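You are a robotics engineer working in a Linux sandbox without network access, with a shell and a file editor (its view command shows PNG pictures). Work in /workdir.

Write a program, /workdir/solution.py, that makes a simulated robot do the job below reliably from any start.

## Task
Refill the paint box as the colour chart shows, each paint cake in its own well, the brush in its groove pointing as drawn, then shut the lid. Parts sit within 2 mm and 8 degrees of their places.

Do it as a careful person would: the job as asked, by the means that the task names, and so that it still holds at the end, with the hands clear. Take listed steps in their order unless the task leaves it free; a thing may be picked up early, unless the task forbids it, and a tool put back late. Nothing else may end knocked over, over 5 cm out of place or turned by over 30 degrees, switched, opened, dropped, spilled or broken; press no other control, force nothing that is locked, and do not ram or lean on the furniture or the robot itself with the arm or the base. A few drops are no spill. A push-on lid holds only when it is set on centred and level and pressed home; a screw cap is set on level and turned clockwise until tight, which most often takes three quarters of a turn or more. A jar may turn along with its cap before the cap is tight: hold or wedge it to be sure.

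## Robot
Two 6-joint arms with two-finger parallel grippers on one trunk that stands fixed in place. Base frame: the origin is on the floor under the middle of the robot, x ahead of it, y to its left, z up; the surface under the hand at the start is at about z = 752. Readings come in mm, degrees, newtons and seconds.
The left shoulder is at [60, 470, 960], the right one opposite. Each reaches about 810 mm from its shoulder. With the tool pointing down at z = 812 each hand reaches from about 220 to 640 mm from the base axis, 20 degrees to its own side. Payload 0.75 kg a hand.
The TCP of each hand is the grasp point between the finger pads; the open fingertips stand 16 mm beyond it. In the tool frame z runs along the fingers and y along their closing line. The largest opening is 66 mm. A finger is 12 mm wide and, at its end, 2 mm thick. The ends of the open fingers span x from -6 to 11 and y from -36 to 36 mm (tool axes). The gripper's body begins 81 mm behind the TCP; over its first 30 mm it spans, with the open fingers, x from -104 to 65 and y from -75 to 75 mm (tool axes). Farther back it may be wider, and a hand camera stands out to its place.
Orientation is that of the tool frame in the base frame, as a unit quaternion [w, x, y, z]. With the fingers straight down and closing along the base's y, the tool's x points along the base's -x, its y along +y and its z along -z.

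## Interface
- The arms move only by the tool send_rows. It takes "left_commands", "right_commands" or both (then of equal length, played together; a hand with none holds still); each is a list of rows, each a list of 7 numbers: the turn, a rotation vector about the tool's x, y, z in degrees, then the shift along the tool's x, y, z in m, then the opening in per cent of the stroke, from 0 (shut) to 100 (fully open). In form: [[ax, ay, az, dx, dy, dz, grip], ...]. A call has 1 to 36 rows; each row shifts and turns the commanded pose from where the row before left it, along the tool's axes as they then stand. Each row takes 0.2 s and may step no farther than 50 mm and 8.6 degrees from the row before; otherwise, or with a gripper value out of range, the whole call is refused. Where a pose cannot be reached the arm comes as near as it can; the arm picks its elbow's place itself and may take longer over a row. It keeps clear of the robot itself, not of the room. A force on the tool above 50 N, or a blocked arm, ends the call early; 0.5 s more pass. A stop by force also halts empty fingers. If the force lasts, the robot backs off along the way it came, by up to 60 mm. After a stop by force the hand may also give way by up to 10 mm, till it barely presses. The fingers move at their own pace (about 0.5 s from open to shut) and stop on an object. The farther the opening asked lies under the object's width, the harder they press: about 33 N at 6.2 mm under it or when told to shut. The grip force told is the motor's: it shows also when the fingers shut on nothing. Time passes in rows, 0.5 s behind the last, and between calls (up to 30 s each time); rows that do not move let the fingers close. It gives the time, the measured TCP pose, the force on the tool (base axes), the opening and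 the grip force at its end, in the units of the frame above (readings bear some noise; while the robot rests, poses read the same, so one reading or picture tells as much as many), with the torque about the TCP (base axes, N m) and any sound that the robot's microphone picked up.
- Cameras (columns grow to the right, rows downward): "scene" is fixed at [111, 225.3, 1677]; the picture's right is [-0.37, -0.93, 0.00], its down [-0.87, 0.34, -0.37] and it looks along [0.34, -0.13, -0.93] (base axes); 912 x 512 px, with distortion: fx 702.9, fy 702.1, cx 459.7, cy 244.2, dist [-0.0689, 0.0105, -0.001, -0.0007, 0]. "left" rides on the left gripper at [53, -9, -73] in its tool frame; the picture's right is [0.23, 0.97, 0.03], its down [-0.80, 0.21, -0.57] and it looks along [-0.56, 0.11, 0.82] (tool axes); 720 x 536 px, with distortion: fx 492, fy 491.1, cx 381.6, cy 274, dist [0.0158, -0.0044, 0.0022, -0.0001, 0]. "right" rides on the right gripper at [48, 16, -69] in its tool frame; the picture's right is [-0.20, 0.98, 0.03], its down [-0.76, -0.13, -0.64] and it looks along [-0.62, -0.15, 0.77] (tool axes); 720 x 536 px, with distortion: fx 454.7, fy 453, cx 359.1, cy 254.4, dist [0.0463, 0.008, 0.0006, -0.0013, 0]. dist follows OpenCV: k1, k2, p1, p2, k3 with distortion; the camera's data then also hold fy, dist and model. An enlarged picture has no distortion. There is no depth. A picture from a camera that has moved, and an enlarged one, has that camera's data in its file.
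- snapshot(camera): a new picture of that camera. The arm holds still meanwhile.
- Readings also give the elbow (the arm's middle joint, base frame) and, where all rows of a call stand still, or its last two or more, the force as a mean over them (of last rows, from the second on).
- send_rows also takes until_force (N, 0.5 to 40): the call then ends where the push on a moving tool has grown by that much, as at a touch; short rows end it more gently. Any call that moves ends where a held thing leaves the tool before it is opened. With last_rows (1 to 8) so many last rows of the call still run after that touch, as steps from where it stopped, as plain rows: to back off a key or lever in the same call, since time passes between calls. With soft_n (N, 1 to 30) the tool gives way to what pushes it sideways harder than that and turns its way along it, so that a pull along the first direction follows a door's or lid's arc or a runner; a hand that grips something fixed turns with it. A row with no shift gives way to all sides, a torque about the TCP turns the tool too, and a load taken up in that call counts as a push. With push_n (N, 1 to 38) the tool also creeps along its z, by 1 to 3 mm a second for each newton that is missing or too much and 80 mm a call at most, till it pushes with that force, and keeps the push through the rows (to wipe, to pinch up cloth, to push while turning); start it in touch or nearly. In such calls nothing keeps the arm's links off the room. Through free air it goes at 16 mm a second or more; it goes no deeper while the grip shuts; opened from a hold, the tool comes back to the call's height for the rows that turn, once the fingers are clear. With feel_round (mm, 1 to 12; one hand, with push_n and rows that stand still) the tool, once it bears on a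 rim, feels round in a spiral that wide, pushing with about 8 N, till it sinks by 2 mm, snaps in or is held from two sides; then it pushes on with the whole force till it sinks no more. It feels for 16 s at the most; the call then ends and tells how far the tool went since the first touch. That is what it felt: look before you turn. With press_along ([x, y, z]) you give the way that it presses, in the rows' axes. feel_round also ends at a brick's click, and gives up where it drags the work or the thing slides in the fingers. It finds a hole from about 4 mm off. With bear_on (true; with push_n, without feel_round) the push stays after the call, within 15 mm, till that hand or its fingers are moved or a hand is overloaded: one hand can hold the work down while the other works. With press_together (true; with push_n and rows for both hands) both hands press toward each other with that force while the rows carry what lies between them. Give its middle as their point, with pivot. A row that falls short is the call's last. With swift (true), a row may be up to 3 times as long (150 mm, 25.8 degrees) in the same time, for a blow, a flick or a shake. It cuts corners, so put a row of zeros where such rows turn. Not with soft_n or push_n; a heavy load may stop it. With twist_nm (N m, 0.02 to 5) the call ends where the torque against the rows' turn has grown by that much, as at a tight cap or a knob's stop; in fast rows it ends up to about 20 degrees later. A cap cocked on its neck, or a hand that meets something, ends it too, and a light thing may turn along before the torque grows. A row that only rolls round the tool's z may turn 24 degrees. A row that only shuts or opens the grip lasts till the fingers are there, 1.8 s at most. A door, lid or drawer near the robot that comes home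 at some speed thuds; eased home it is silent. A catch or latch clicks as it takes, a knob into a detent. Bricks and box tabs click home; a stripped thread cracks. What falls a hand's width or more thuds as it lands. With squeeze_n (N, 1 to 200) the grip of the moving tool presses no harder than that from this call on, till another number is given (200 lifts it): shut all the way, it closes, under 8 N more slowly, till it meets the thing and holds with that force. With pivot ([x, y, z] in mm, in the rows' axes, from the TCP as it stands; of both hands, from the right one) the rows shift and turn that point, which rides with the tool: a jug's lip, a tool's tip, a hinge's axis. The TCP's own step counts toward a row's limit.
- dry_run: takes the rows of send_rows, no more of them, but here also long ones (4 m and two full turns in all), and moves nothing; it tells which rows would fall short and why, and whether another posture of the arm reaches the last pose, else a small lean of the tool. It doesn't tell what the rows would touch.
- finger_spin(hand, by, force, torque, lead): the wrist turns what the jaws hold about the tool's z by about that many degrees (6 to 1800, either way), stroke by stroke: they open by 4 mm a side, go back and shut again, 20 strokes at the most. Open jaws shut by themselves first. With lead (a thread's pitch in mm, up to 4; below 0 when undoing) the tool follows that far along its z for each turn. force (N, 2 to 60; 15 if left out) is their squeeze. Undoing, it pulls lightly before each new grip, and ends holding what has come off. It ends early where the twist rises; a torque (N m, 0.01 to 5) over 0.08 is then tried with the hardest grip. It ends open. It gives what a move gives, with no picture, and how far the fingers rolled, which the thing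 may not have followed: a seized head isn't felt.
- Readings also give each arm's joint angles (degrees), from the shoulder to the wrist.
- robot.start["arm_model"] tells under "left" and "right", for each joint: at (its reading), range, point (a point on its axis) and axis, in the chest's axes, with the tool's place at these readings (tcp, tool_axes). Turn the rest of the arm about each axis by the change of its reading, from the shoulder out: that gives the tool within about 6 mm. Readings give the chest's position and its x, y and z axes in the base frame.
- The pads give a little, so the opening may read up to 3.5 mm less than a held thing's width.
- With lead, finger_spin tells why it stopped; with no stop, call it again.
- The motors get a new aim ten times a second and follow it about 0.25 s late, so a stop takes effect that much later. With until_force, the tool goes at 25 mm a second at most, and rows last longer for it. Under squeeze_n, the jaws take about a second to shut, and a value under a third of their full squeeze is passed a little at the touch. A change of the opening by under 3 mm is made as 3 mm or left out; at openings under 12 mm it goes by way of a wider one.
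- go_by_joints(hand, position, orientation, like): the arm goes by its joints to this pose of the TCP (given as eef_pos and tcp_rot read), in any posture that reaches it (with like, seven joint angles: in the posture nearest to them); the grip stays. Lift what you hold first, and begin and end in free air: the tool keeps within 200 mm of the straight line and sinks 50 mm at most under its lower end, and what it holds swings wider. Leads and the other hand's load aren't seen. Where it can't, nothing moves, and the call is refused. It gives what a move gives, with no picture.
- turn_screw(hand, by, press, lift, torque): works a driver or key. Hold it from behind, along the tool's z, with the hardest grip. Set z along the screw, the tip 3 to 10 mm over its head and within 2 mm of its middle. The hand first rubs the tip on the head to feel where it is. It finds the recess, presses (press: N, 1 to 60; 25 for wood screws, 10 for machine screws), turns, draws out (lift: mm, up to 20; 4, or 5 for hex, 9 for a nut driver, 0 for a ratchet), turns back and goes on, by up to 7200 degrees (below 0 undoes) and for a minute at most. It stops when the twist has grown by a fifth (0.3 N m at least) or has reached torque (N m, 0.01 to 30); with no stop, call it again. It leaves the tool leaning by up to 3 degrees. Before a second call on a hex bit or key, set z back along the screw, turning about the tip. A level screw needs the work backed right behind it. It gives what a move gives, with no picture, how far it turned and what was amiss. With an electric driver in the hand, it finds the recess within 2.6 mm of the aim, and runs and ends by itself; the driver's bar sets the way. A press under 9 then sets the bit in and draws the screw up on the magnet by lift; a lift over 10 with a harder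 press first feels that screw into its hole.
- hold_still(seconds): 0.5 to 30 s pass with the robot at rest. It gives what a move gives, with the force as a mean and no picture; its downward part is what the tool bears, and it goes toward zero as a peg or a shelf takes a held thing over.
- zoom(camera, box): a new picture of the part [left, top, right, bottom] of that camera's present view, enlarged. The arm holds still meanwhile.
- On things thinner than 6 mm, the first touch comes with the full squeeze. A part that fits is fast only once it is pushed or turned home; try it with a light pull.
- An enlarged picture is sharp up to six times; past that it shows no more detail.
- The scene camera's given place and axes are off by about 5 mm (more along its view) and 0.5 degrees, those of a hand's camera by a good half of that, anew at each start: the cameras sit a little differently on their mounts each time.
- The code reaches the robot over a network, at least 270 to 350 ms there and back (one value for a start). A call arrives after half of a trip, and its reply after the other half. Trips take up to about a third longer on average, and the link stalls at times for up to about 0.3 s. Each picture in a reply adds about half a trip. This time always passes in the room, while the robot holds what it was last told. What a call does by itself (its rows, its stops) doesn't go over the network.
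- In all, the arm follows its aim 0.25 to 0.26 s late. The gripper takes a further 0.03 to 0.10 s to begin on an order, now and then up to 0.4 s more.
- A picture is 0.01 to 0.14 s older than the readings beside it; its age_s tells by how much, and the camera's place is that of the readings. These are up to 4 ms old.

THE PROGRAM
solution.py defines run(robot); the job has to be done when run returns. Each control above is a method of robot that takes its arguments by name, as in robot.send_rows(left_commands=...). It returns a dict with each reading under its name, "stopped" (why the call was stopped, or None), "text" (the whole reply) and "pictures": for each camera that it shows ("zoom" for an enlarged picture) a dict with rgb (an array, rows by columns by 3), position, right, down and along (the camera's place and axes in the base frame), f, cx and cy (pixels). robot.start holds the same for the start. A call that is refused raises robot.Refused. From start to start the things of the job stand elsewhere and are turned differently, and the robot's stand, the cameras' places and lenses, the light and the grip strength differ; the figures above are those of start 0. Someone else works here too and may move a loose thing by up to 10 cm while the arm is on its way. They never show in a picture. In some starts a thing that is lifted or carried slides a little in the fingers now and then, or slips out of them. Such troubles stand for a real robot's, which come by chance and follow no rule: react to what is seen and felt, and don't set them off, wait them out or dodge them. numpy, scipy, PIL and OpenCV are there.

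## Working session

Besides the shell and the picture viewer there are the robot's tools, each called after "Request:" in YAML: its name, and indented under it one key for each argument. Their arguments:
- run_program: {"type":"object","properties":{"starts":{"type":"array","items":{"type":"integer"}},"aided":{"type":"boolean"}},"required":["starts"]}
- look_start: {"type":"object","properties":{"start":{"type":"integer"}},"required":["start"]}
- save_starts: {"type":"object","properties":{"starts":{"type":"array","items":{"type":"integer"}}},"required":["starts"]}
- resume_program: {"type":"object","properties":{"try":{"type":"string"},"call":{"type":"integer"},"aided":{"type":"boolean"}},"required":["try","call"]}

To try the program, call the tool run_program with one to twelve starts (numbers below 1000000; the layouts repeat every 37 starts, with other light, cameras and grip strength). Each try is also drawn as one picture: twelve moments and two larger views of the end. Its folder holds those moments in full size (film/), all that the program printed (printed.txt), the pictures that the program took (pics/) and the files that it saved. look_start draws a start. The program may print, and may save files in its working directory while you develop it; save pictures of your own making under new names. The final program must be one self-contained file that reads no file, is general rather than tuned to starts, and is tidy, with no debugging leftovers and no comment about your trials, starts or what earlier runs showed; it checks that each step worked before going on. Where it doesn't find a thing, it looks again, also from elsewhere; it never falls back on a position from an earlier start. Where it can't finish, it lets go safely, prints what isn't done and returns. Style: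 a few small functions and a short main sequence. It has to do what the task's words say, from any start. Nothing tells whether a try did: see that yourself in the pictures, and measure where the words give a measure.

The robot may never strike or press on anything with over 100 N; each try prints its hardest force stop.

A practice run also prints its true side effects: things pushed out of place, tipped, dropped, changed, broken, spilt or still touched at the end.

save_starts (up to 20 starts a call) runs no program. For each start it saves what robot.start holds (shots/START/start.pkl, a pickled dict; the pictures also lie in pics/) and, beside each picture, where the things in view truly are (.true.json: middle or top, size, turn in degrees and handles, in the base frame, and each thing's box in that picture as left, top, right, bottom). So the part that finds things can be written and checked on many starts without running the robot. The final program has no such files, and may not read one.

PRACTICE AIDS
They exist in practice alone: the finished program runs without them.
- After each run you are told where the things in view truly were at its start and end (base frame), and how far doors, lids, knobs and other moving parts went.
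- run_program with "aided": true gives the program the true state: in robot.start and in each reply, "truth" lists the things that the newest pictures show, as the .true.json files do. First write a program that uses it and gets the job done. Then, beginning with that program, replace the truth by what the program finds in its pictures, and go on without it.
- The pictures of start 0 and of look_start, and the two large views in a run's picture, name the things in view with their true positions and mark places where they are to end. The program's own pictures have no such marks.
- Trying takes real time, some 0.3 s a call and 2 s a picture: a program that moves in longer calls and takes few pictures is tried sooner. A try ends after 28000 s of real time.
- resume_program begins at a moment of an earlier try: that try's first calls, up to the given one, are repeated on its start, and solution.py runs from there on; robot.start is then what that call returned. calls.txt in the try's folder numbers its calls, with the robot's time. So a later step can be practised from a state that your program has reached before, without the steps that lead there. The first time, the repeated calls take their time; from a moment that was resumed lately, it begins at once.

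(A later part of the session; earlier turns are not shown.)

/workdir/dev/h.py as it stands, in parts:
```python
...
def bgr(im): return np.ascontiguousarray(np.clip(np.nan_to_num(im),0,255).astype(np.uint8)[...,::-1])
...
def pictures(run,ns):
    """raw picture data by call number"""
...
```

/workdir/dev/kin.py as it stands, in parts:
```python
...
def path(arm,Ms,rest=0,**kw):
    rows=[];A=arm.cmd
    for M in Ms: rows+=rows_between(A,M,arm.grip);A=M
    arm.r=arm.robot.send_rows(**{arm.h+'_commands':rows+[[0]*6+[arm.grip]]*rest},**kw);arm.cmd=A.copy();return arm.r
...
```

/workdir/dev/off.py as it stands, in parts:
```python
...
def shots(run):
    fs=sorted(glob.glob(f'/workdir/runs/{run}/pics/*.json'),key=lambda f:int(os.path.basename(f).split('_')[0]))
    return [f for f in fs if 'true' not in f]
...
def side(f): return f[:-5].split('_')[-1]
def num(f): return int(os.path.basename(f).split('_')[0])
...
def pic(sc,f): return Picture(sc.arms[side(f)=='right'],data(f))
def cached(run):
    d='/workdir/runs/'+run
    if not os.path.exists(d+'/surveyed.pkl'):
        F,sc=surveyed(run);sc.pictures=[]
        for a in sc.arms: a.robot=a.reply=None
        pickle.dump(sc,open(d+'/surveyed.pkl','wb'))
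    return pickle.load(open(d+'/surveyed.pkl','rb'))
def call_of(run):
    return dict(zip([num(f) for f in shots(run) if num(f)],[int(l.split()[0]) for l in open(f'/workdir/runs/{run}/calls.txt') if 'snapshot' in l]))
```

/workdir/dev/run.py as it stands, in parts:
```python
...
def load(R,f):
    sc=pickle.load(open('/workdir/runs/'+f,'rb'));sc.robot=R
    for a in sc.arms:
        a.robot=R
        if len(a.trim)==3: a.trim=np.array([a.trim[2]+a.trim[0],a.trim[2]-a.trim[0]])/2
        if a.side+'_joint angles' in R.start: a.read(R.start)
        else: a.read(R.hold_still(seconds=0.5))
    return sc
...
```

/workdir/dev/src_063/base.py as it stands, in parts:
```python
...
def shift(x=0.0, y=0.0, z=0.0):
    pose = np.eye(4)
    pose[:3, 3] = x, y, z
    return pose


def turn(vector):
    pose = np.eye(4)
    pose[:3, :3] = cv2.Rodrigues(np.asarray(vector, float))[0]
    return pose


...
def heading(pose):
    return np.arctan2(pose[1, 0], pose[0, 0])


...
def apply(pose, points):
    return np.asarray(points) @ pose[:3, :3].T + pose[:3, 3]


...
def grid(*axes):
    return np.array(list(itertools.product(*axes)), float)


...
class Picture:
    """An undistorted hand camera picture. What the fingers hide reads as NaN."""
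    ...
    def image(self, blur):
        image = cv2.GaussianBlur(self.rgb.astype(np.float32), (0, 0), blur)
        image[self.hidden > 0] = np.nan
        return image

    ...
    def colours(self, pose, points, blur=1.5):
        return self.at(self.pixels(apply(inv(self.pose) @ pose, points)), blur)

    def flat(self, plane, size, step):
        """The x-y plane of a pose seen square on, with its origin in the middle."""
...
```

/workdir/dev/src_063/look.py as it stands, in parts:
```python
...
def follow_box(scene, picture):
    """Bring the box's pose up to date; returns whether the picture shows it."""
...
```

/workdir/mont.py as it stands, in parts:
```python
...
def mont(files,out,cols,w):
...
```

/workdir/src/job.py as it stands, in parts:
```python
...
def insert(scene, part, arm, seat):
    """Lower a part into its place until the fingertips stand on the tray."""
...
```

```bash
cd /workdir; cat dev/drv_drops.py dev/run.py dev/dbg.py dev/off.py dev/h.py dev/ed.py dev/build.py
```

```text
import sys;sys.path[:0]=['/workdir/src','/workdir/dev']
from run import *
def run(robot):
    R=begin(robot);sc=Scene(R);survey(sc);find_parts(sc,sc.parts[-1:],sc.pictures);find_parts(sc,sc.parts[:-1],sc.pictures);R.hold_still(seconds=.5);save(sc,'found')
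    rng=np.random.default_rng(start_no());out=[]
    for col in (0,2,4,1,3,5):
        p=sc.parts[col+6*rng.integers(2)]
        try:
            for _ in range(3):
                if p.pose is None: raise Trouble('none')
                cost,tk,pt,home=plan_carry(sc,p)
                if home and cost<12: break
                carry(sc,p)
            if p.done: continue
            take(sc,p,tk,0);arm=tk.arm;goal=shift(z=2.4)@pt.pose@inv(arm.held);hover(sc,arm,goal)
            k=rng.choice([0,0,.3,.6])
            if k: arm.move(shift(*k*(goal-arm.pose)[:3,3])@arm.pose)
            w=apply(inv(sc.box),(arm.pose@arm.held)[:3,3])-p.seat[:3,3]
            arm.release(arm.width+6);arm.opening=66;p.pose=None;p.last_seen=arm.pose[:3,3];ns=[]
            for q in views(sc,arm,sc.box[:3,3],(220,)*4): follow_box(sc,q);ns.append(R.n)
            T=truth(R);R.hold_still(seconds=.5);save(sc,str(R.n));out.append((p.well,R.n,ns,T));pickle.dump(out,open('drops.pkl','wb'))
            print(R.n,p.well,np.int32(w),seated(R,sc,p.well).split(' box')[0])
        except Trouble as t: print(t)
import sys,os,pickle,time,traceback,copy,glob
import rec,dbg,job,numpy as np
from job import *
N=['white','yellow','scarlet','crimson','bright blue','dark blue','light green','dark green','ochre','light brown','dark brown','black']
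NAMES=[n+' paint cake' for n in N]+['pocket paintbrush']
def begin(robot):
    R=rec.Rec(robot);dbg.R=R;dbg.LOG=open('log.txt','w');return R
def save(sc,tag):
    keep=[(a.robot,a.reply) for a in sc.arms];P=getattr(sc,'pictures',[]);sc.pictures=[];rb=getattr(sc,'robot',None);sc.robot=None
    for a in sc.arms: a.robot=a.reply=None
    pickle.dump(sc,open(f'scene_{tag}.pkl','wb'));sc.pictures=P;sc.robot=rb
    for a,(r,q) in zip(sc.arms,keep): a.robot,a.reply=r,q
    dbg.note('SAVED',tag)
def load(R,f):
    sc=pickle.load(open('/workdir/runs/'+f,'rb'));sc.robot=R
    for a in sc.arms:
        a.robot=R
        if len(a.trim)==3: a.trim=np.array([a.trim[2]+a.trim[0],a.trim[2]-a.trim[0]])/2
        if a.side+'_joint angles' in R.start: a.read(R.start)
        else: a.read(R.hold_still(seconds=0.5))
    return sc
def truth(R):
    return {t['name']:t for t in R.last.get('truth',[])}
def seated(R,sc,i):
    T=truth(R);b=T.get('watercolour paint box');c=T.get(NAMES[i])
    if not(b and c): return 'unseen'
    B=shift(*b['centre'][:2],b['foot_top_z'][0])@turn(Z*rad(b['yaw']-180))@shift(y=3.2*sc.scale)
    return dbg.fmt(apply(inv(B),c['centre'])-[*sc.parts[i].seat[:2,3],0])+' yaw %d tilt %d box %s %d'%((c['yaw']-b['yaw']+90)%180-90,c['tilt'],b['centre'],b['yaw'])
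def start_no(): return int(os.getcwd().split('start')[-1])
def oblique(sc):
    arm=nearest_arm(sc,sc.box[:3,3]);arm.opening=66;earlier=[]
    for d in (170,170,170,170):
        pose=viewpoint(sc,arm,sc.box[:3,3],d,earlier,slant=50)
        if pose is not None: travel(sc,arm,pose);earlier.append(pose);p=arm.look();follow_box(sc,p);show('check',p)
def hooks(R):
    def wrap_(name,before=None,after=None):
        f=getattr(job,name)
        def g(*a,**k):
            if before: before(*a)
            r=f(*a,**k)
            if after: after(*a)
            return r
        setattr(job,name,g)
    def mark(sc,tag): R.hold_still(seconds=.5);save(sc,tag)
    wrap_('fill',lambda sc,ps:mark(sc,'found' if len(ps)>1 else 'cakes'))
    wrap_('carry',lambda sc,p:save(sc,str(R.n)),lambda sc,p:p.done and dbg.note('RESULT',p.name,seated(R,sc,sc.parts.index(p))))
    wrap_('shut_lid',lambda sc:(brush_seen(R,sc),mark(sc,'full')))

def brush_seen(R,sc):
    b=sc.parts[-1];arm=sc.busy;arm.opening=66;earlier=[];out=[]
    for k in range(2):
        pose=viewpoint(sc,arm,apply(sc.box,(0,-20,0)),170,earlier,slant=25)
        if pose is None: continue
        travel(sc,arm,pose);earlier.append(pose);p=arm.look();follow_box(sc,p)
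        q,m,_=fit_part(b,p,sc.box@shift(z=-b.size[2]/2-1.5)@b.seat,9,.7);out.append((inv(sc.box)@q)[:3,3]/sc.scale);show('final',p,(q,outline(b,p,q)),scene=sc)
    dbg.note('BRUSHSEEN',*out)
import numpy as np,cv2,os,pickle
LOG=None;R=None;SHOW=True;META=None
def fmt(a):
    if isinstance(a,(float,np.floating)): return '%.2f'%a
    if isinstance(a,np.ndarray): return '['+' '.join('%.2f'%x for x in a.ravel())+']'
    return str(a)
def note(*a):
    t=('%d '%R.n if R else '')+' '.join(fmt(x) for x in a)
    if LOG: LOG.write(t+'\n');LOG.flush()
    else: print(t)
def show(tag,p,*items,scene=None,part=None):
    global META
    if not SHOW or R is None: return
    META=META or open('meta.pkl','wb');a=p.arm
    pickle.dump(dict(n=R.n,tag=tag,side=a.side,arm=dict(offset=a.offset,mount=a.mount,given_mount=a.given_mount,white=a.white,load=a.load,width=p.width),poses=[i[0] for i in items],
        box=scene and scene.box,well_colours=scene and scene.well_colours.copy(),part=part and scene.parts.index(part),done=scene and [q.done for q in scene.parts]),META);META.flush()
    im=np.ascontiguousarray(np.uint8(np.clip(p.rgb,0,255))[...,::-1]);im=cv2.resize(im,None,fx=2,fy=2,interpolation=cv2.INTER_CUBIC)
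    for (pose,E),c in zip(items,[(0,255,0),(255,0,255),(0,255,255)]):
        V=np.linalg.inv(p.pose)@pose
        for u in p.pixels(E[:,:3]@V[:3,:3].T+V[:3,3]):
            if abs(u).max()<5000: cv2.circle(im,tuple((((u+.5)*2-.5)*16).astype(int).tolist()),16,c,-1,cv2.LINE_AA,4)
    os.makedirs('dbg',exist_ok=True);cv2.imwrite('dbg/%04d_%s.jpg'%(R.n,tag),im,[1,85])
from h import *
import json,look,plan
def shots(run):
    fs=sorted(glob.glob(f'/workdir/runs/{run}/pics/*.json'),key=lambda f:int(os.path.basename(f).split('_')[0]))
    return [f for f in fs if 'true' not in f]
def data(f): return dict(json.load(open(f)),rgb=cv2.imread(f[:-4]+'png')[...,::-1].copy())
def side(f): return f[:-5].split('_')[-1]
def num(f): return int(os.path.basename(f).split('_')[0])
class Fake:
    class Refused(Exception): pass
    def __init__(s,run):
        fs=shots(run);s.start=pickle.load(open('/workdir/shots/%s/start.pkl'%run.split('start')[1],'rb'));s.start['pictures']={side(f):data(f) for f in fs if num(f)==0}
        s.files=[f for f in fs if num(f)];s.k=0
    def snapshot(s,camera):
        f=s.files[s.k];s.k+=1;assert side(f)==camera,(f,camera);return dict(pictures={camera:data(f)})
def fake_travel(scene,arm,goal): scene.busy=arm;arm.joints=arm.solve(goal)-arm.offset
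look.travel=fake_travel
def surveyed(run):
    F=Fake(run);sc=Scene(F);survey(sc);return F,sc
def pic(sc,f): return Picture(sc.arms[side(f)=='right'],data(f))
def cached(run):
    d='/workdir/runs/'+run
    if not os.path.exists(d+'/surveyed.pkl'):
        F,sc=surveyed(run);sc.pictures=[]
        for a in sc.arms: a.robot=a.reply=None
        pickle.dump(sc,open(d+'/surveyed.pkl','wb'))
    return pickle.load(open(d+'/surveyed.pkl','rb'))
def call_of(run):
    return dict(zip([num(f) for f in shots(run) if num(f)],[int(l.split()[0]) for l in open(f'/workdir/runs/{run}/calls.txt') if 'snapshot' in l]))
import sys;sys.path[:0]=['/workdir/src','/workdir/dev','/workdir']
import rec,job,see,base,dbg,pickle,glob,time,os
from job import *
from mont import mont
def bgr(im): return np.ascontiguousarray(np.clip(np.nan_to_num(im),0,255).astype(np.uint8)[...,::-1])
def draw(im,p,pose,E,c=(0,255,0),k=1,o=(0,0)):
    for u in p.pixels(apply(inv(p.pose)@pose,E[:,:3])):
        if abs(u).max()<5000: cv2.circle(im,tuple((((u-o+.5)*k-.5)*16).astype(int).tolist()),12,c,-1,cv2.LINE_AA,4)
    return im
N=['white','yellow','scarlet','crimson','bright blue','dark blue','light green','dark green','ochre','light brown','dark brown','black']
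def truescene(s):
    class R: start=pickle.load(open(f'/workdir/shots/{s}/start.pkl','rb'))
    sc=Scene(R);t=rec.layout(s);b=t['watercolour paint box'];c=t['colour chart']
    sc.scale=b['size'][0]/142;sc.table=b['foot_top_z'][0];sc.palette=np.ones((12,3))
    sc.box=shift(*b['centre'][:2],sc.table+13*sc.scale)@turn(Z*rad(b['yaw']-180))@shift(y=3.2*sc.scale)
    sc.chart=shift(*c['centre'][:2],sc.table+135.3)@turn(Z*rad(c['yaw']))@turn(X*CHART_LEAN)
    sc.parts=[Cake(sc,i) for i in range(12)]+[Brush(sc,np.pi)]
    for p,n in zip(sc.parts,[n+' paint cake' for n in N]+['pocket paintbrush']):
        if n in t: p.pose=shift(*t[n]['centre'][:2],sc.table+p.size[2]/2)@turn(Z*rad(t[n]['yaw']))
    return sc
def pictures(run,ns):
    """raw picture data by call number"""
    d='/workdir/runs/'+run;R=[r for r in rec.records(d) if not isinstance(r[2],str)]
    files=sorted([f for f in glob.glob(d+'/pics/*.png') if not os.path.basename(f).startswith('000_')],key=lambda f:int(os.path.basename(f).split('_')[0]));k=0;out={};mv=R[0][2]
    for n,(name,kw,r) in enumerate(R):
        if n==0: continue
        if 'left_eef_pos' in r: mv=r
        for c,p in r['pictures'].items():
            if n in ns: out[n]=(c,dict(p,rgb=cv2.imread(files[k])[...,::-1].copy()),mv,r.get('truth',[]))
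            k+=1
    return out
def metas(run):
    out=[];f=open(f'/workdir/runs/{run}/meta.pkl','rb')
    while True:
        try: out.append(pickle.load(f))
        except EOFError: return out
def rebuild(run,pick,tag='found'):
    sc=pickle.load(open(f'/workdir/runs/{run}/scene_{tag}.pkl','rb'));M=[m for m in metas(run) if pick(m)];P=pictures(run,{m['n'] for m in M})
    for m in M:
        c,data,mv,T=P[m['n']];a=copy.copy(sc.arms[c=='right']);a.__dict__.update(m['arm'])
        if m['box'] is not None: sc.box=m['box'];sc.well_colours=m['well_colours']
        m['truth']={t['name']:t for t in T}
        yield sc,m,Picture(a,data)
def sub(f,a,b,n=1):
    f='/workdir/src/'+f+'.py';s=open(f).read();assert s.count(a)==1 or (n==0 and a in s),(f,a,s.count(a));open(f,'w').write(s.replace(a,b))
def between(f,a,b,new):
    f='/workdir/src/'+f+'.py';s=open(f).read();i=s.index(a);j=s.index(b,i) if b else len(s);open(f,'w').write(s[:i]+new+s[j:])
import re,sys
HEAD='''"""Refill a watercolour box as its colour chart shows, lay the brush in its groove and shut the lid.

Both arms and their hand cameras are first calibrated on the chart and the box. Each part is then found by its
shape and colour, picked up, lined up over its place by sight, lowered by touch and felt to lie flush.
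"""

'''
parts=[]
for f in ['base','see','plan','look','job']:
    L=[l for l in open(f'/workdir/src/{f}.py').read().split('\n') if not re.match(r'\s*(note|show)\(|from (base|see|plan|look|dbg) import',l)]
    parts.append('\n'.join(L).strip('\n'))
s=HEAD+'\n\n\n'.join(parts)+'\n'
assert not re.search(r'\b(note|show)\(',s)
compile(s,'solution.py','exec')
open(sys.argv[1] if sys.argv[1:] else '/workdir/solution.py','w').write(s)
```

```bash
cd /workdir; python dev/build.py; cat dev/verify.py; cat mont.py; python - <<'E'
import pickle
for s in (480,474,463,473):
    D=pickle.load(open(f'runs/065_start{s}/drops.pkl','rb'))
    for w,n,ns,T in D:
        N=['white','yellow','scarlet','crimson','bright blue','dark blue','light green','dark green','ochre','light brown','dark brown','black']
        c=T.get(N[w]+' paint cake');b=T['watercolour paint box']
        print(s,w,n,ns,c and (c['centre'],c['yaw'],c['tilt'],round(c['centre'][2]-b['foot_top_z'][0],1)))
E
```

```text
from off import *
for m in(look,see,base): m.note=lambda *a:None
ims=[]
for d in sorted(sum([glob.glob(f'/workdir/runs/{r}*') for r in sys.argv[1:]],[])):
    run=os.path.basename(d)
    if os.path.exists(d+'/surveyed.pkl'): sc=pickle.load(open(d+'/surveyed.pkl','rb'))
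    else:
        F,sc=surveyed(run);sc.pictures=[]
        for a in sc.arms: a.robot=a.reply=None
        pickle.dump(sc,open(d+'/surveyed.pkl','wb'))
    sc.well_colours=np.array([.9*p.colour for p in sc.parts[:12]]);best=None;b0=sc.box
    for f in shots(run)[::-1][:7]:
        p=pic(sc,f);u,b,m,mi=search_box(sc,p,levelled(b0),(420,380),range(-40,41,8))
        if m>.3 and u<.2 and (best is None or m>best[0]+.15): best=(m,p,b,f)
    if best is None: print(run,'no picture');continue
    m,p,sc.box,f=best;follow_box(sc,p);B=sc.parts[-1];p.hidden[:]=0;p.image.cache_clear()
    q,mm,_=fit_part(B,p,sc.box@shift(z=-B.size[2]/2-1.5)@B.seat,6,.7);e=error_of(inv(sc.box@shift(*B.seat[:3,3]))@q@inv(turn(rotation_of(B.seat))))
    C=np.array([error_of(inv(sc.box@c.seat)@fit_part(c,p,sc.box@shift(z=-c.size[2]-.7)@c.seat,1.6,.3)[0]) for c in sc.parts[:12]])
    print(run,num(f),'box match %.2f'%m,'brush dx %.1f dy %.1f yaw %.1f'%tuple(e[[0,1,5]]),'cakes max dx %.1f dy %.1f yaw %.1f'%tuple(abs(C[:,[0,1,5]]).max(0)))
    im=bgr(p.flat(sc.box@shift(y=-4),np.array([150.1,102.1])*sc.scale,.36*sc.scale)[::-1]);cv2.putText(im,run[9:],(3,15),0,.6,(0,0,255),2);ims.append(im)
ims+=[0*ims[0]]*(-len(ims)%4);cv2.imwrite('/workdir/v.png',np.vstack([np.hstack(ims[i:i+4]) for i in range(0,len(ims),4)]))
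import sys,cv2,numpy as np
def mont(files,out,cols,w):
    ims=[]
    for f in files:
        im=cv2.imread(f) if isinstance(f,str) else f
        im=cv2.resize(im,(w,int(im.shape[0]*w/im.shape[1])),interpolation=cv2.INTER_AREA); ims.append(im)
    h=max(i.shape[0] for i in ims)
    ims=[np.pad(i,((0,h-i.shape[0]),(0,0),(0,0))) for i in ims]
    while len(ims)%cols: ims.append(np.zeros_like(ims[0]))
    cv2.imwrite(out,np.vstack([np.hstack(ims[i:i+cols]) for i in range(0,len(ims),cols)]))
if __name__=='__main__':
    mont(sys.argv[4:],sys.argv[1],int(sys.argv[2]),int(sys.argv[3]))
480 6 83 [76, 78, 80, 82] ([331.0, 238.0, 759.0], -32.0, 0, 18.0)
480 2 113 [106, 108, 110, 112] ([374.0, 229.0, 760.0], -32.0, 108, 19.0)
480 10 140 [133, 135, 137, 139] ([429.0, 210.0, 759.0], 105.0, 0, 18.0)
480 7 169 [162, 164, 166, 168] ([357.0, 225.0, 761.0], 34.0, 90, 20.0)
480 9 195 [188, 190, 192, 194] ([386.0, 206.0, 759.0], -27.0, 0, 18.0)
480 5 221 [214, 216, 218, 220] ([458.0, 153.0, 746.0], 164.0, 90, 5.0)
474 0 109 [102, 104, 106, 108] ([319.0, 223.0, 774.0], -113.0, 0, 19.0)
474 4 151 [144, 146, 148, 150] ([278.0, 154.0, 774.0], -115.0, 0, 19.0)
474 7 177 [170, 172, 174, 176] ([200.0, 239.0, 759.0], 63.0, 0, 4.0)
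474 3 203 [196, 198, 200, 202] ([295.0, 161.0, 774.0], -110.0, 0, 19.0)
474 5 231 [224, 226, 228, 230] ([266.0, 132.0, 774.0], -113.0, 0, 19.0)
463 6 90 [83, 85, 87, 89] ([256.0, 242.0, 777.0], -150.0, 0, 20.0)
463 2 116 [109, 111, 113, 115] ([270.0, 272.0, 771.0], -55.0, 90, 14.0)
463 1 155 [148, 150, 152, 154] ([259.0, 262.0, 777.0], -137.0, 0, 20.0)
463 9 183 [176, 178, 180, 182] ([318.0, 303.0, 775.0], 123.0, 90, 18.0)
463 11 210 [203, 205, 207, 209] ([370.0, 279.0, 777.0], 32.0, 0, 20.0)
473 0 91 [84, 86, 88, 90] ([385.0, 276.0, 763.0], -168.0, 0, 20.0)
473 2 116 [109, 111, 113, 115] ([432.0, 288.0, 762.0], 180.0, 20, 19.0)
473 4 144 [137, 139, 141, 143] ([465.0, 305.0, 763.0], 39.0, 0, 20.0)
473 1 194 [187, 189, 191, 193] ([404.0, 263.0, 763.0], 7.0, 0, 20.0)
473 9 221 [214, 216, 218, 220] ([394.0, 239.0, 763.0], 71.0, 180, 20.0)
473 11 270 [263, 265, 267, 269] ([489.0, 266.0, 763.0], -161.0, 0, 20.0)
```

```bash
cd /workdir; timeout 570 python dev/verify.py 063
```

```text
063_start474 646 box match 0.91 brush dx -0.2 dy -0.7 yaw 0.2 cakes max dx 1.3 dy 1.9 yaw 4.0
063_start476 826 box match 0.86 brush dx -0.4 dy -1.1 yaw -0.1 cakes max dx 2.0 dy 2.1 yaw 1.2
063_start477 923 box match 0.83 brush dx 0.5 dy -1.6 yaw 0.0 cakes max dx 2.3 dy 2.7 yaw 5.9
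063_start478 3093 box match 0.52 brush dx 0.6 dy -0.3 yaw -0.2 cakes max dx 1.9 dy 1.6 yaw 10.3
063_start479 768 box match 0.88 brush dx 0.7 dy -0.0 yaw -0.0 cakes max dx 1.2 dy 2.0 yaw 0.7
063_start480 620 box match 0.98 brush dx -0.7 dy -0.2 yaw 0.1 cakes max dx 2.1 dy 1.6 yaw 0.9
063_start481 810 box match 0.78 brush dx 0.2 dy -0.5 yaw -2.1 cakes max dx 2.0 dy 2.5 yaw 6.4
063_start483 813 box match 0.92 brush dx 0.8 dy 0.3 yaw -0.2 cakes max dx 2.2 dy 1.6 yaw 5.0
063_start484 962 box match 0.70 brush dx -12.5 dy 1.8 yaw 0.0 cakes max dx 1.9 dy 1.8 yaw 9.2
063_start485 815 box match 0.90 brush dx 0.1 dy 0.2 yaw -0.6 cakes max dx 1.9 dy 1.9 yaw 0.6
063_start486 867 box match 0.96 brush dx 0.3 dy -0.6 yaw -0.1 cakes max dx 1.4 dy 1.4 yaw 1.8
063_start487 748 box match 0.88 brush dx 0.9 dy 0.4 yaw 0.3 cakes max dx 1.9 dy 2.0 yaw 1.9
```

```bash
cd /workdir; cat > t81.py <<'E'
import sys;sys.path.insert(0,'dev')
from h import *
for m in(look,see,base): m.note=lambda *a:None
out=[]
for s in (480,474,463,473):
    run=f'065_start{s}';D=pickle.load(open(f'runs/{run}/drops.pkl','rb'));P=pictures(run,{n for d in D for n in d[2]})
    for k,(w,n,ns,T) in enumerate(D):
        out.append((run,w,n,[P[i][:3] for i in ns],T,[d[0] for d in D[:k+1]]))
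out=[(r,w,n,[(c,d,float(mv[c+'_grip_width'])) for c,d,mv in ps],T,ws) for r,w,n,ps,T,ws in out]
pickle.dump(out,open('drops_all.pkl','wb'))
E
python t81.py; cat > dev/drops.py <<'E'
from h import *
for m in(look,see,base): m.note=lambda *a:None
def cases():
    for run,w,n,ps,T,ws in pickle.load(open('/workdir/drops_all.pkl','rb')):
        sc=pickle.load(open(f'/workdir/runs/{run}/scene_{n}.pkl','rb'));V=[]
        for c,d,wd in ps:
            a=sc.arms[c=='right'];a.width=wd;p=Picture(a,d)
            if follow_box(sc,p): V.append((p,sc.box))
        b=T['watercolour paint box'];B=shift(*b['centre'][:2],b['foot_top_z'][0]+15*sc.scale)@turn(Z*rad(b['yaw']-180))@shift(y=3.2*sc.scale)
        tr={}
        for i in ws:
            c=T.get(N[i]+' paint cake')
            if c: tr[i]=np.r_[apply(inv(B),c['centre']),(c['yaw']-b['yaw']+90)%180-90,c['tilt']]
        yield run,n,sc,w,V,tr
E
cat > t82.py <<'E'
import sys;sys.path.insert(0,'dev')
from drops import *
last={}
for run,n,sc,w,V,tr in cases(): last[run]=[bgr(p.flat(b@shift(z=3),(180,120),.4)[::-1]) for p,b in V]
cv2.imwrite('v.png',np.vstack([np.hstack(v+[0*v[0]]*(4-len(v))) for v in last.values()]))
E
cp v.png v063.png; python t82.py
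```

```text
Traceback (most recent call last):
  File "/workdir/t81.py", line 3, in <module>
    for m in(look,see,base): m.note=lambda *a:None
             ^^^^
NameError: name 'look' is not defined. Did you mean: 'Block'?
Traceback (most recent call last):
  File "/workdir/t82.py", line 2, in <module>
    from drops import *
  File "/workdir/dev/drops.py", line 2, in <module>
    for m in(look,see,base): m.note=lambda *a:None
             ^^^^
NameError: name 'look' is not defined. Did you mean: 'Block'?
```

```bash
cd /workdir; sed -i 's/^import rec,job,see,base,/import rec,job,see,base,look,plan,/' dev/h.py; python t81.py && python t82.py
```

```text
(no output)
```

View /workdir/v063.png

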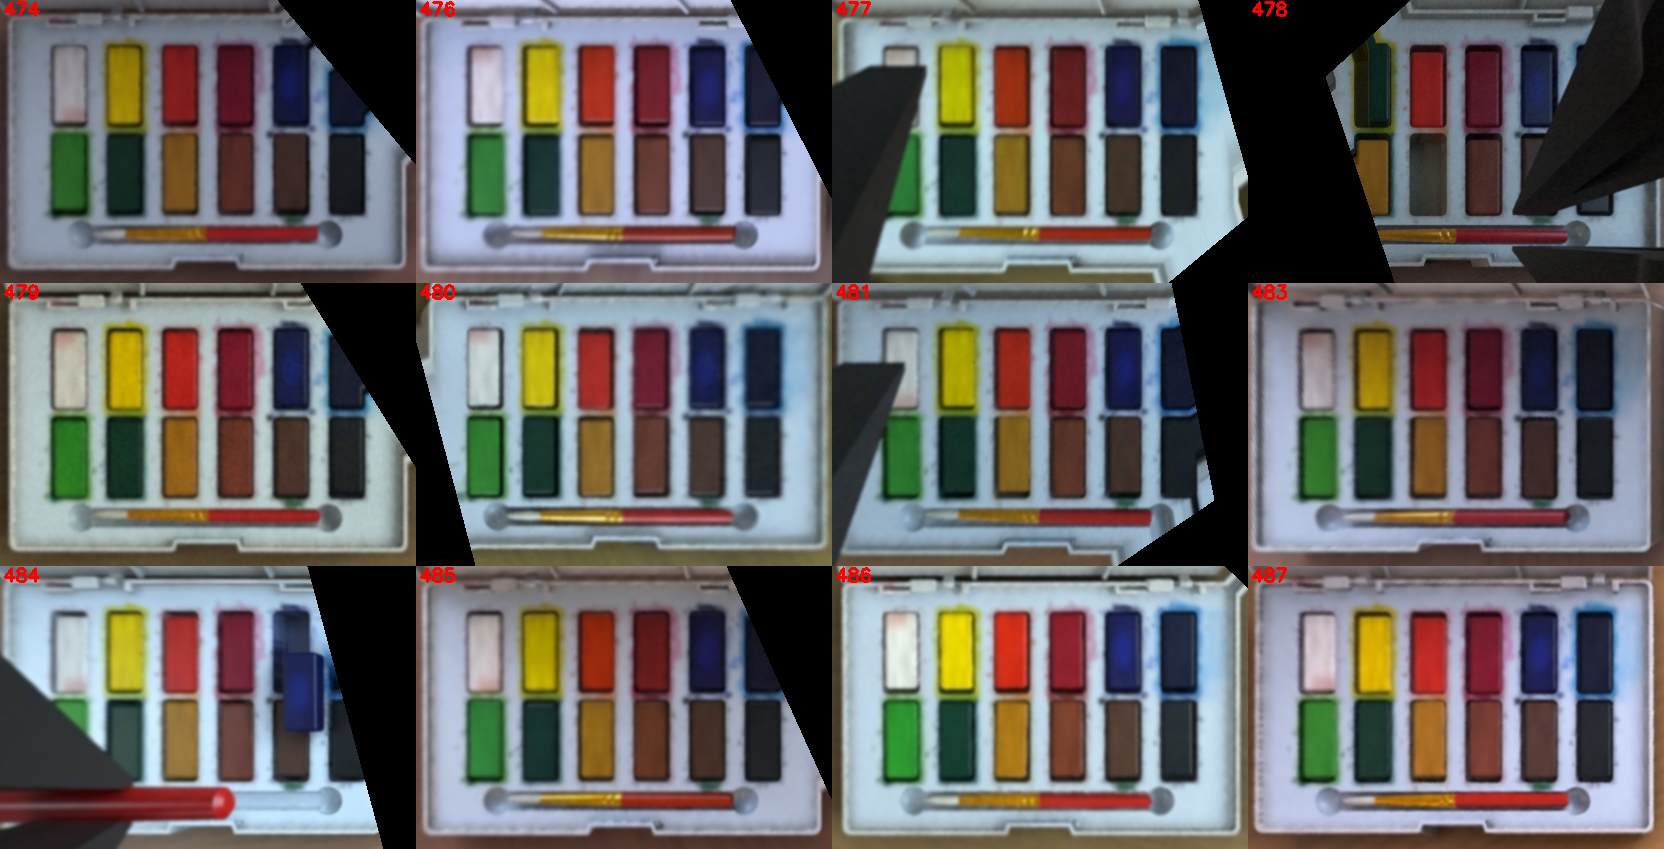

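View /workdir/v.png

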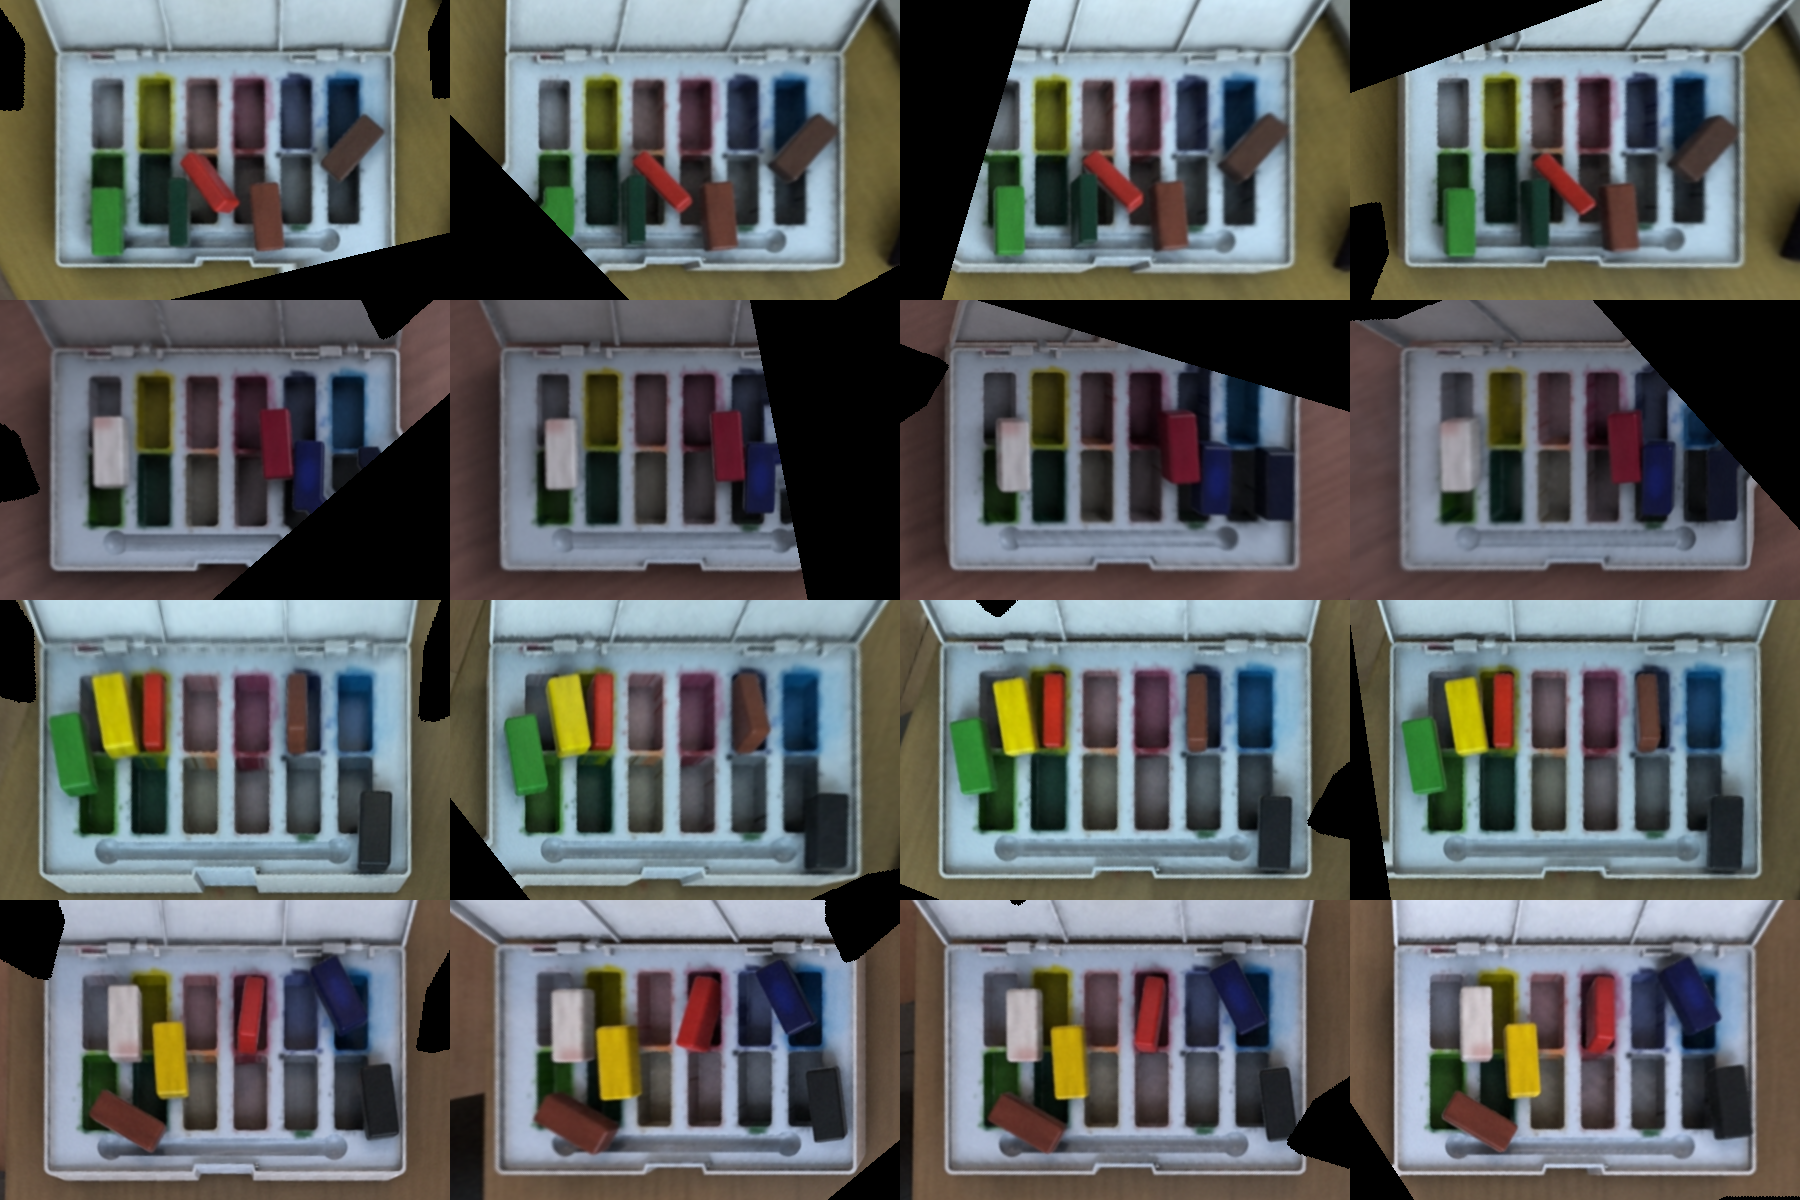

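```bash
cd /workdir; cat runs/063_start478/printed.txt | cut -c1-200; ls runs/063_start478; cat dev/events.py; sed -n 1,5p runs/063_start478/calls.txt | cut -c1-250
```

```text
Trying again: the left arm was stopped: stopped in row 22 (left hand): the held thing left the tool; the commanded pose is now the measured one
Trying again: paint cake 3 could not be lined up
Trying again: paint cake 3 could not be lined up
Trying again: paint cake 7 could not be lined up
Trying again: the fingers did not get down beside paint cake 7
Trying again: paint cake 6 could not be lined up
Trying again: paint cake 6 could not be lined up
Trying again: paint cake 4 could not be lined up
Trying again: the paint box has moved
Trying again: the paint box has moved
Trying again: paint cake 2 could not be lined up
Trying again: paint cake 2 could not be lined up
Trying again: paint cake 7 is not where it was
Trying again: the fingers did not get down beside paint cake 7
Trying again: paint cake 2 could not be lined up
Trying again: paint cake 2 could not be lined up
Trying again: the fingers did not get down beside paint cake 7
Trying again: the fingers did not get down beside paint cake 7
Trying again: the paint box has moved
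Trying again: paint cake 2 could not be lined up
Trying again: the fingers did not get down beside paint cake 7
Trying again: the fingers did not get down beside paint cake 7
Trying again: the paint box has moved
Trying again: the paint box has moved
Trying again: the fingers did not get down beside paint cake 7
Trying again: the fingers did not get down beside paint cake 7
Trying again: the paint box has moved
Trying again: paint cake 2 could not be lined up
Trying again: the fingers did not get down beside paint cake 7
Trying again: the fingers did not get down beside paint cake 7
Not done: the lid stays open without paint cake 2, paint cake 7, paint cake 8
calls.txt
film
film.png
pics
printed.txt
solution.py
surveyed.pkl
import sys,glob;sys.path[:0]=['/workdir/dev']
import rec,numpy as np
from numpy.linalg import norm
def events(d):
    last={};out=[]
    for i,(n,k,r) in enumerate(rec.records(d)):
        if isinstance(r,str): continue
        if 'left_eef_pos' in r: mv=r
        if r.get('stopped') and 'as was asked' not in r['stopped']: out.append(f"{i} STOP {r['stopped'][:150]}")
        if r.get('heard') and r['heard']!='click': out.append(f"{i} heard {r['heard']}")
        for t in r.get('truth',[]):
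            c=np.array(t['centre']);dist=min(norm(c-mv[s+'_eef_pos']) for s in('left','right'))
            o=last.get(t['name']);last[t['name']]=(i,c,dist)
            if o and 'lid' not in t['name'] and norm(o[1]-c)>15 and dist>22 and o[2]>22: out.append(f"{o[0]}->{i} {t['name']} {o[1].astype(int)} {c.astype(int)} tilt {t.get('tilt')} hand dist old {min(norm(o[1]-mv[s+'_eef_pos']) for s in('left','right')):.0f}")
    return out
if __name__=='__main__':
  for d in sys.argv[1:]:
    try:
        for e in events(d): print(d[5:],e)
    except FileNotFoundError: pass
1 0.9 s go_by_joints
2 5.4 s send_rows
3 6.5 s go_by_joints
4 9.3 s send_rows
5 9.7 s snapshot
```

```bash
cd /workdir; cat > t83.py <<'E'
import sys;sys.path.insert(0,'dev')
from off import *
for m in(look,see,base): m.note=lambda *a:None
run='063_start478';sc=cached(run);C=call_of(run);ims=[];fs=[f for f in shots(run) if num(f)];print(len(fs))
last=-99
for f in fs[20:]:
    if C[num(f)]-last<45 or C[num(f)]>1900: continue
    p=pic(sc,f)
    if not 120<norm((p.pose-sc.box)[:3,3])<330: continue
    if np.isnan(p.colours(sc.box,grid((-40,0,40),(-20,20),[0]))).mean()>.2: continue
    if follow_box(sc,p):
        last=C[num(f)];p.hidden[:]=0;p.image.cache_clear();im=bgr(p.flat(sc.box,(200,130),.66)[::-1]);cv2.putText(im,str(last),(3,15),0,.6,(0,0,255),2);ims.append(im)
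mont(ims,'v.png',6,303)
E
python t83.py
```

```text
895
```

View /workdir/v.png

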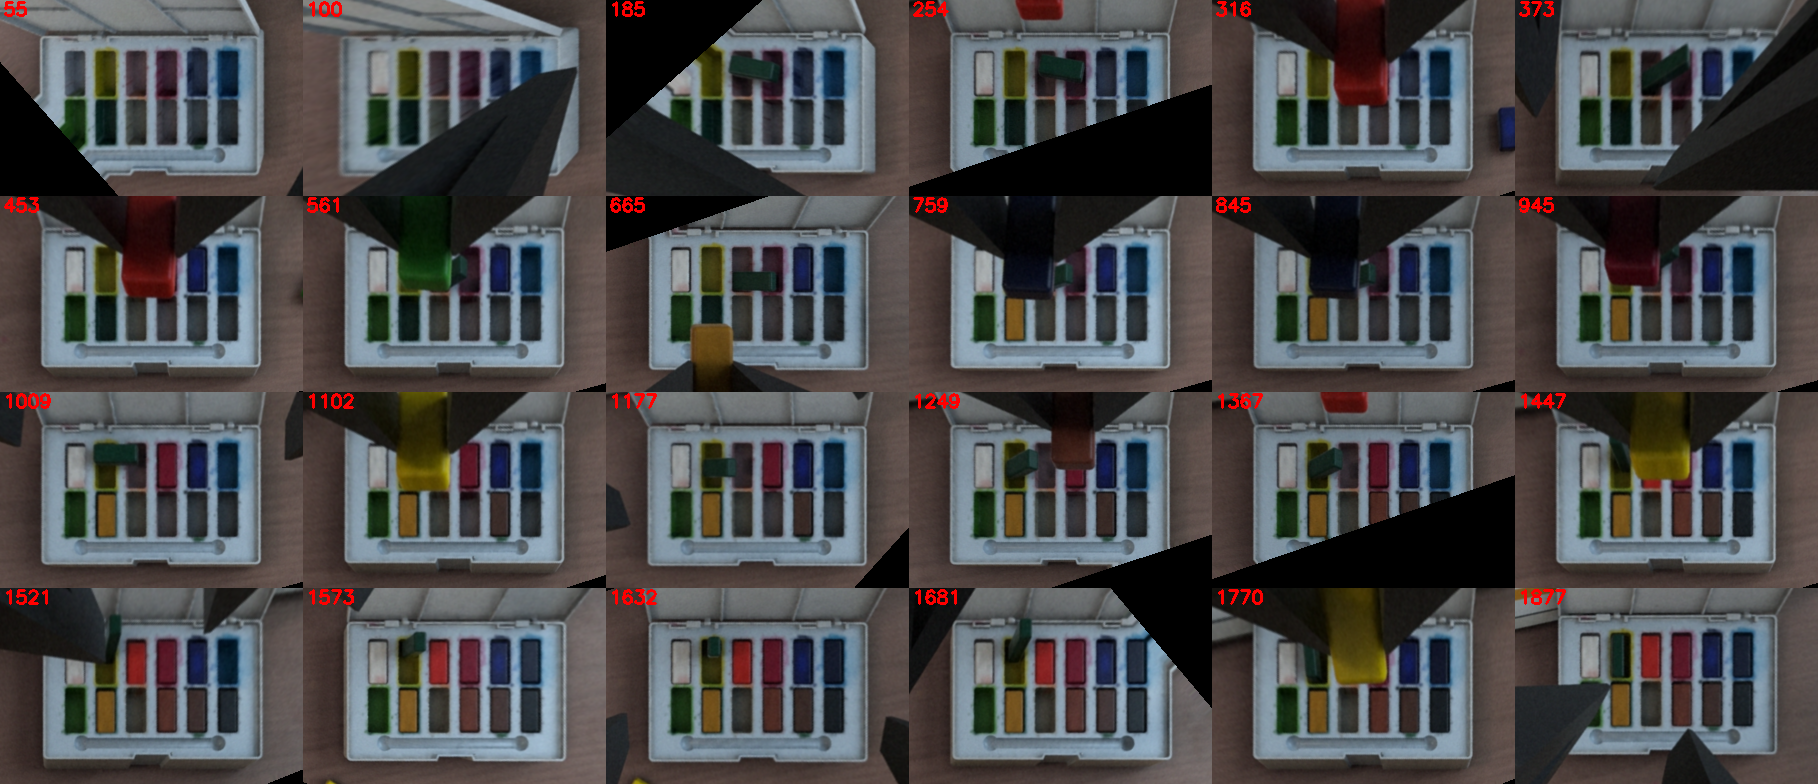

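```bash
cd /workdir; cat > t83.py <<'E'
import sys;sys.path.insert(0,'dev')
from off import *
for m in(look,see,base): m.note=lambda *a:None
run='063_start478';sc=cached(run);C=call_of(run);ims=[];fs=[f for f in shots(run) if num(f)]
prev=np.zeros(3)
for f in fs[20:]:
    n=C[num(f)]
    if n>1010: break
    if n<440: continue
    p=pic(sc,f);t=apply(inv(sc.box)@p.tool,FINGERTIP)
    if norm(t-prev)>12:
        print(n,side(f)[0],t.round().astype(int),round(np.degrees(heading(inv(sc.box)@p.tool))),end=' | ')
        if 555<n<860:
            im=bgr(p.rgb);cv2.putText(im,str(n),(3,45),0,1.6,(0,0,255),3);ims.append(im)
    prev=t
mont(ims,'v.png',7,260)
E
python t83.py
```

```text
441 l [69 20  6] -86 | 453 l [119 -65 139] -89 | 464 l [ 47 -50 139] -150 | 476 l [ 28 -28 154] -90 | 479 l [224  19  97] -124 | 481 l [211  29   0] -123 | 484 l [211  30 -15] -125 | 490 l [212  27  17] -125 | 492 l [-22 -16 117] -86 | 494 l [-37 -15  16] -85 | 561 l [ 35 -68 141] -89 | 571 l [-109 -122  133] 91 | 573 l [ -95 -122   26] 91 | 588 l [-10  -5 156] 91 | 590 l [-201  -56  245] -144 | 592 l [-113  -53  245] -131 | 594 l [-126    8  245] -134 | 596 l [ -27 -102  238] -81 | 598 l [ -84 -103  116] -59 | 600 l [  30 -106  115] -59 | 603 l [360  34 113] 61 | 605 l [ 91 -43 116] 91 | 607 l [297  46 114] 91 | 610 r [446 166 119] 61 | 612 r [295 131 110] 121 | 614 r [427  30 228] -65 | 616 r [344 -95 254] -42 | 619 l [120  -3 237] -80 | 621 l [134 -94 244] -66 | 623 l [   7 -159  239] -78 | 625 l [-149  -59  237] -75 | 627 l [-114 -192  238] -68 | 629 l [-274  -61  246] -153 | 631 l [-255  -61  244] -151 | 633 l [-342   32  115] -179 | 635 l [-386   11  114] -179 | 638 r [416 -25 119] 1 | 640 r [414 134 119] 61 | 642 r [286 115 119] 121 | 644 r [571 120 118] 91 | 647 l [ -56 -134  116] -89 |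 650 l [192 104  98] 75 | 652 l [208  99  -1] 75 | 655 l [208 100 -14] 75 | 663 l [207  97  17] 75 | 665 l [-11 -19 116] 95 | 667 l [  4 -16  15] 95 | 686 l [248 -70  98] -134 | 688 l [237 -59  -1] -134 | 691 l [236 -58 -16] -133 | 697 l [237 -58  16] -134 | 699 l [ 77  24 115] -85 | 701 l [61 23 14] -85 | 759 l [ 31 -30 154] -89 | 769 l [ -48 -113   98] 91 | 771 l [ -31 -111   -2] 91 | 775 l [ -32 -110  -15] 91 | 781 l [ -32 -111   17] 91 | 784 l [ 75  22 116] -86 | 786 l [58 21 15] -86 | 845 l [ 31 -28 154] -89 | 855 l [256  29  98] -160 | 857 l [270  52  -4] -160 | 867 l [272  51  19] -160 | 869 l [ 36   0 116] -86 | 871 l [17 19 15] -86 | 945 l [ 95 -58 141] -90 | 959 l [ 35 -61 135] -85 | 967 l [ 75 -19 154] -90 | 970 l [-15 -73  97] -118 | 972 l [-29 -65  -1] -118 | 976 l [-29 -66 -15] -119 | 982 l [-29 -68  18] -119 | 984 l [108  27 115] -87 | 986 l [93 24 15] -87 | 1009 l [ 89 -20 155] -89 | 
```

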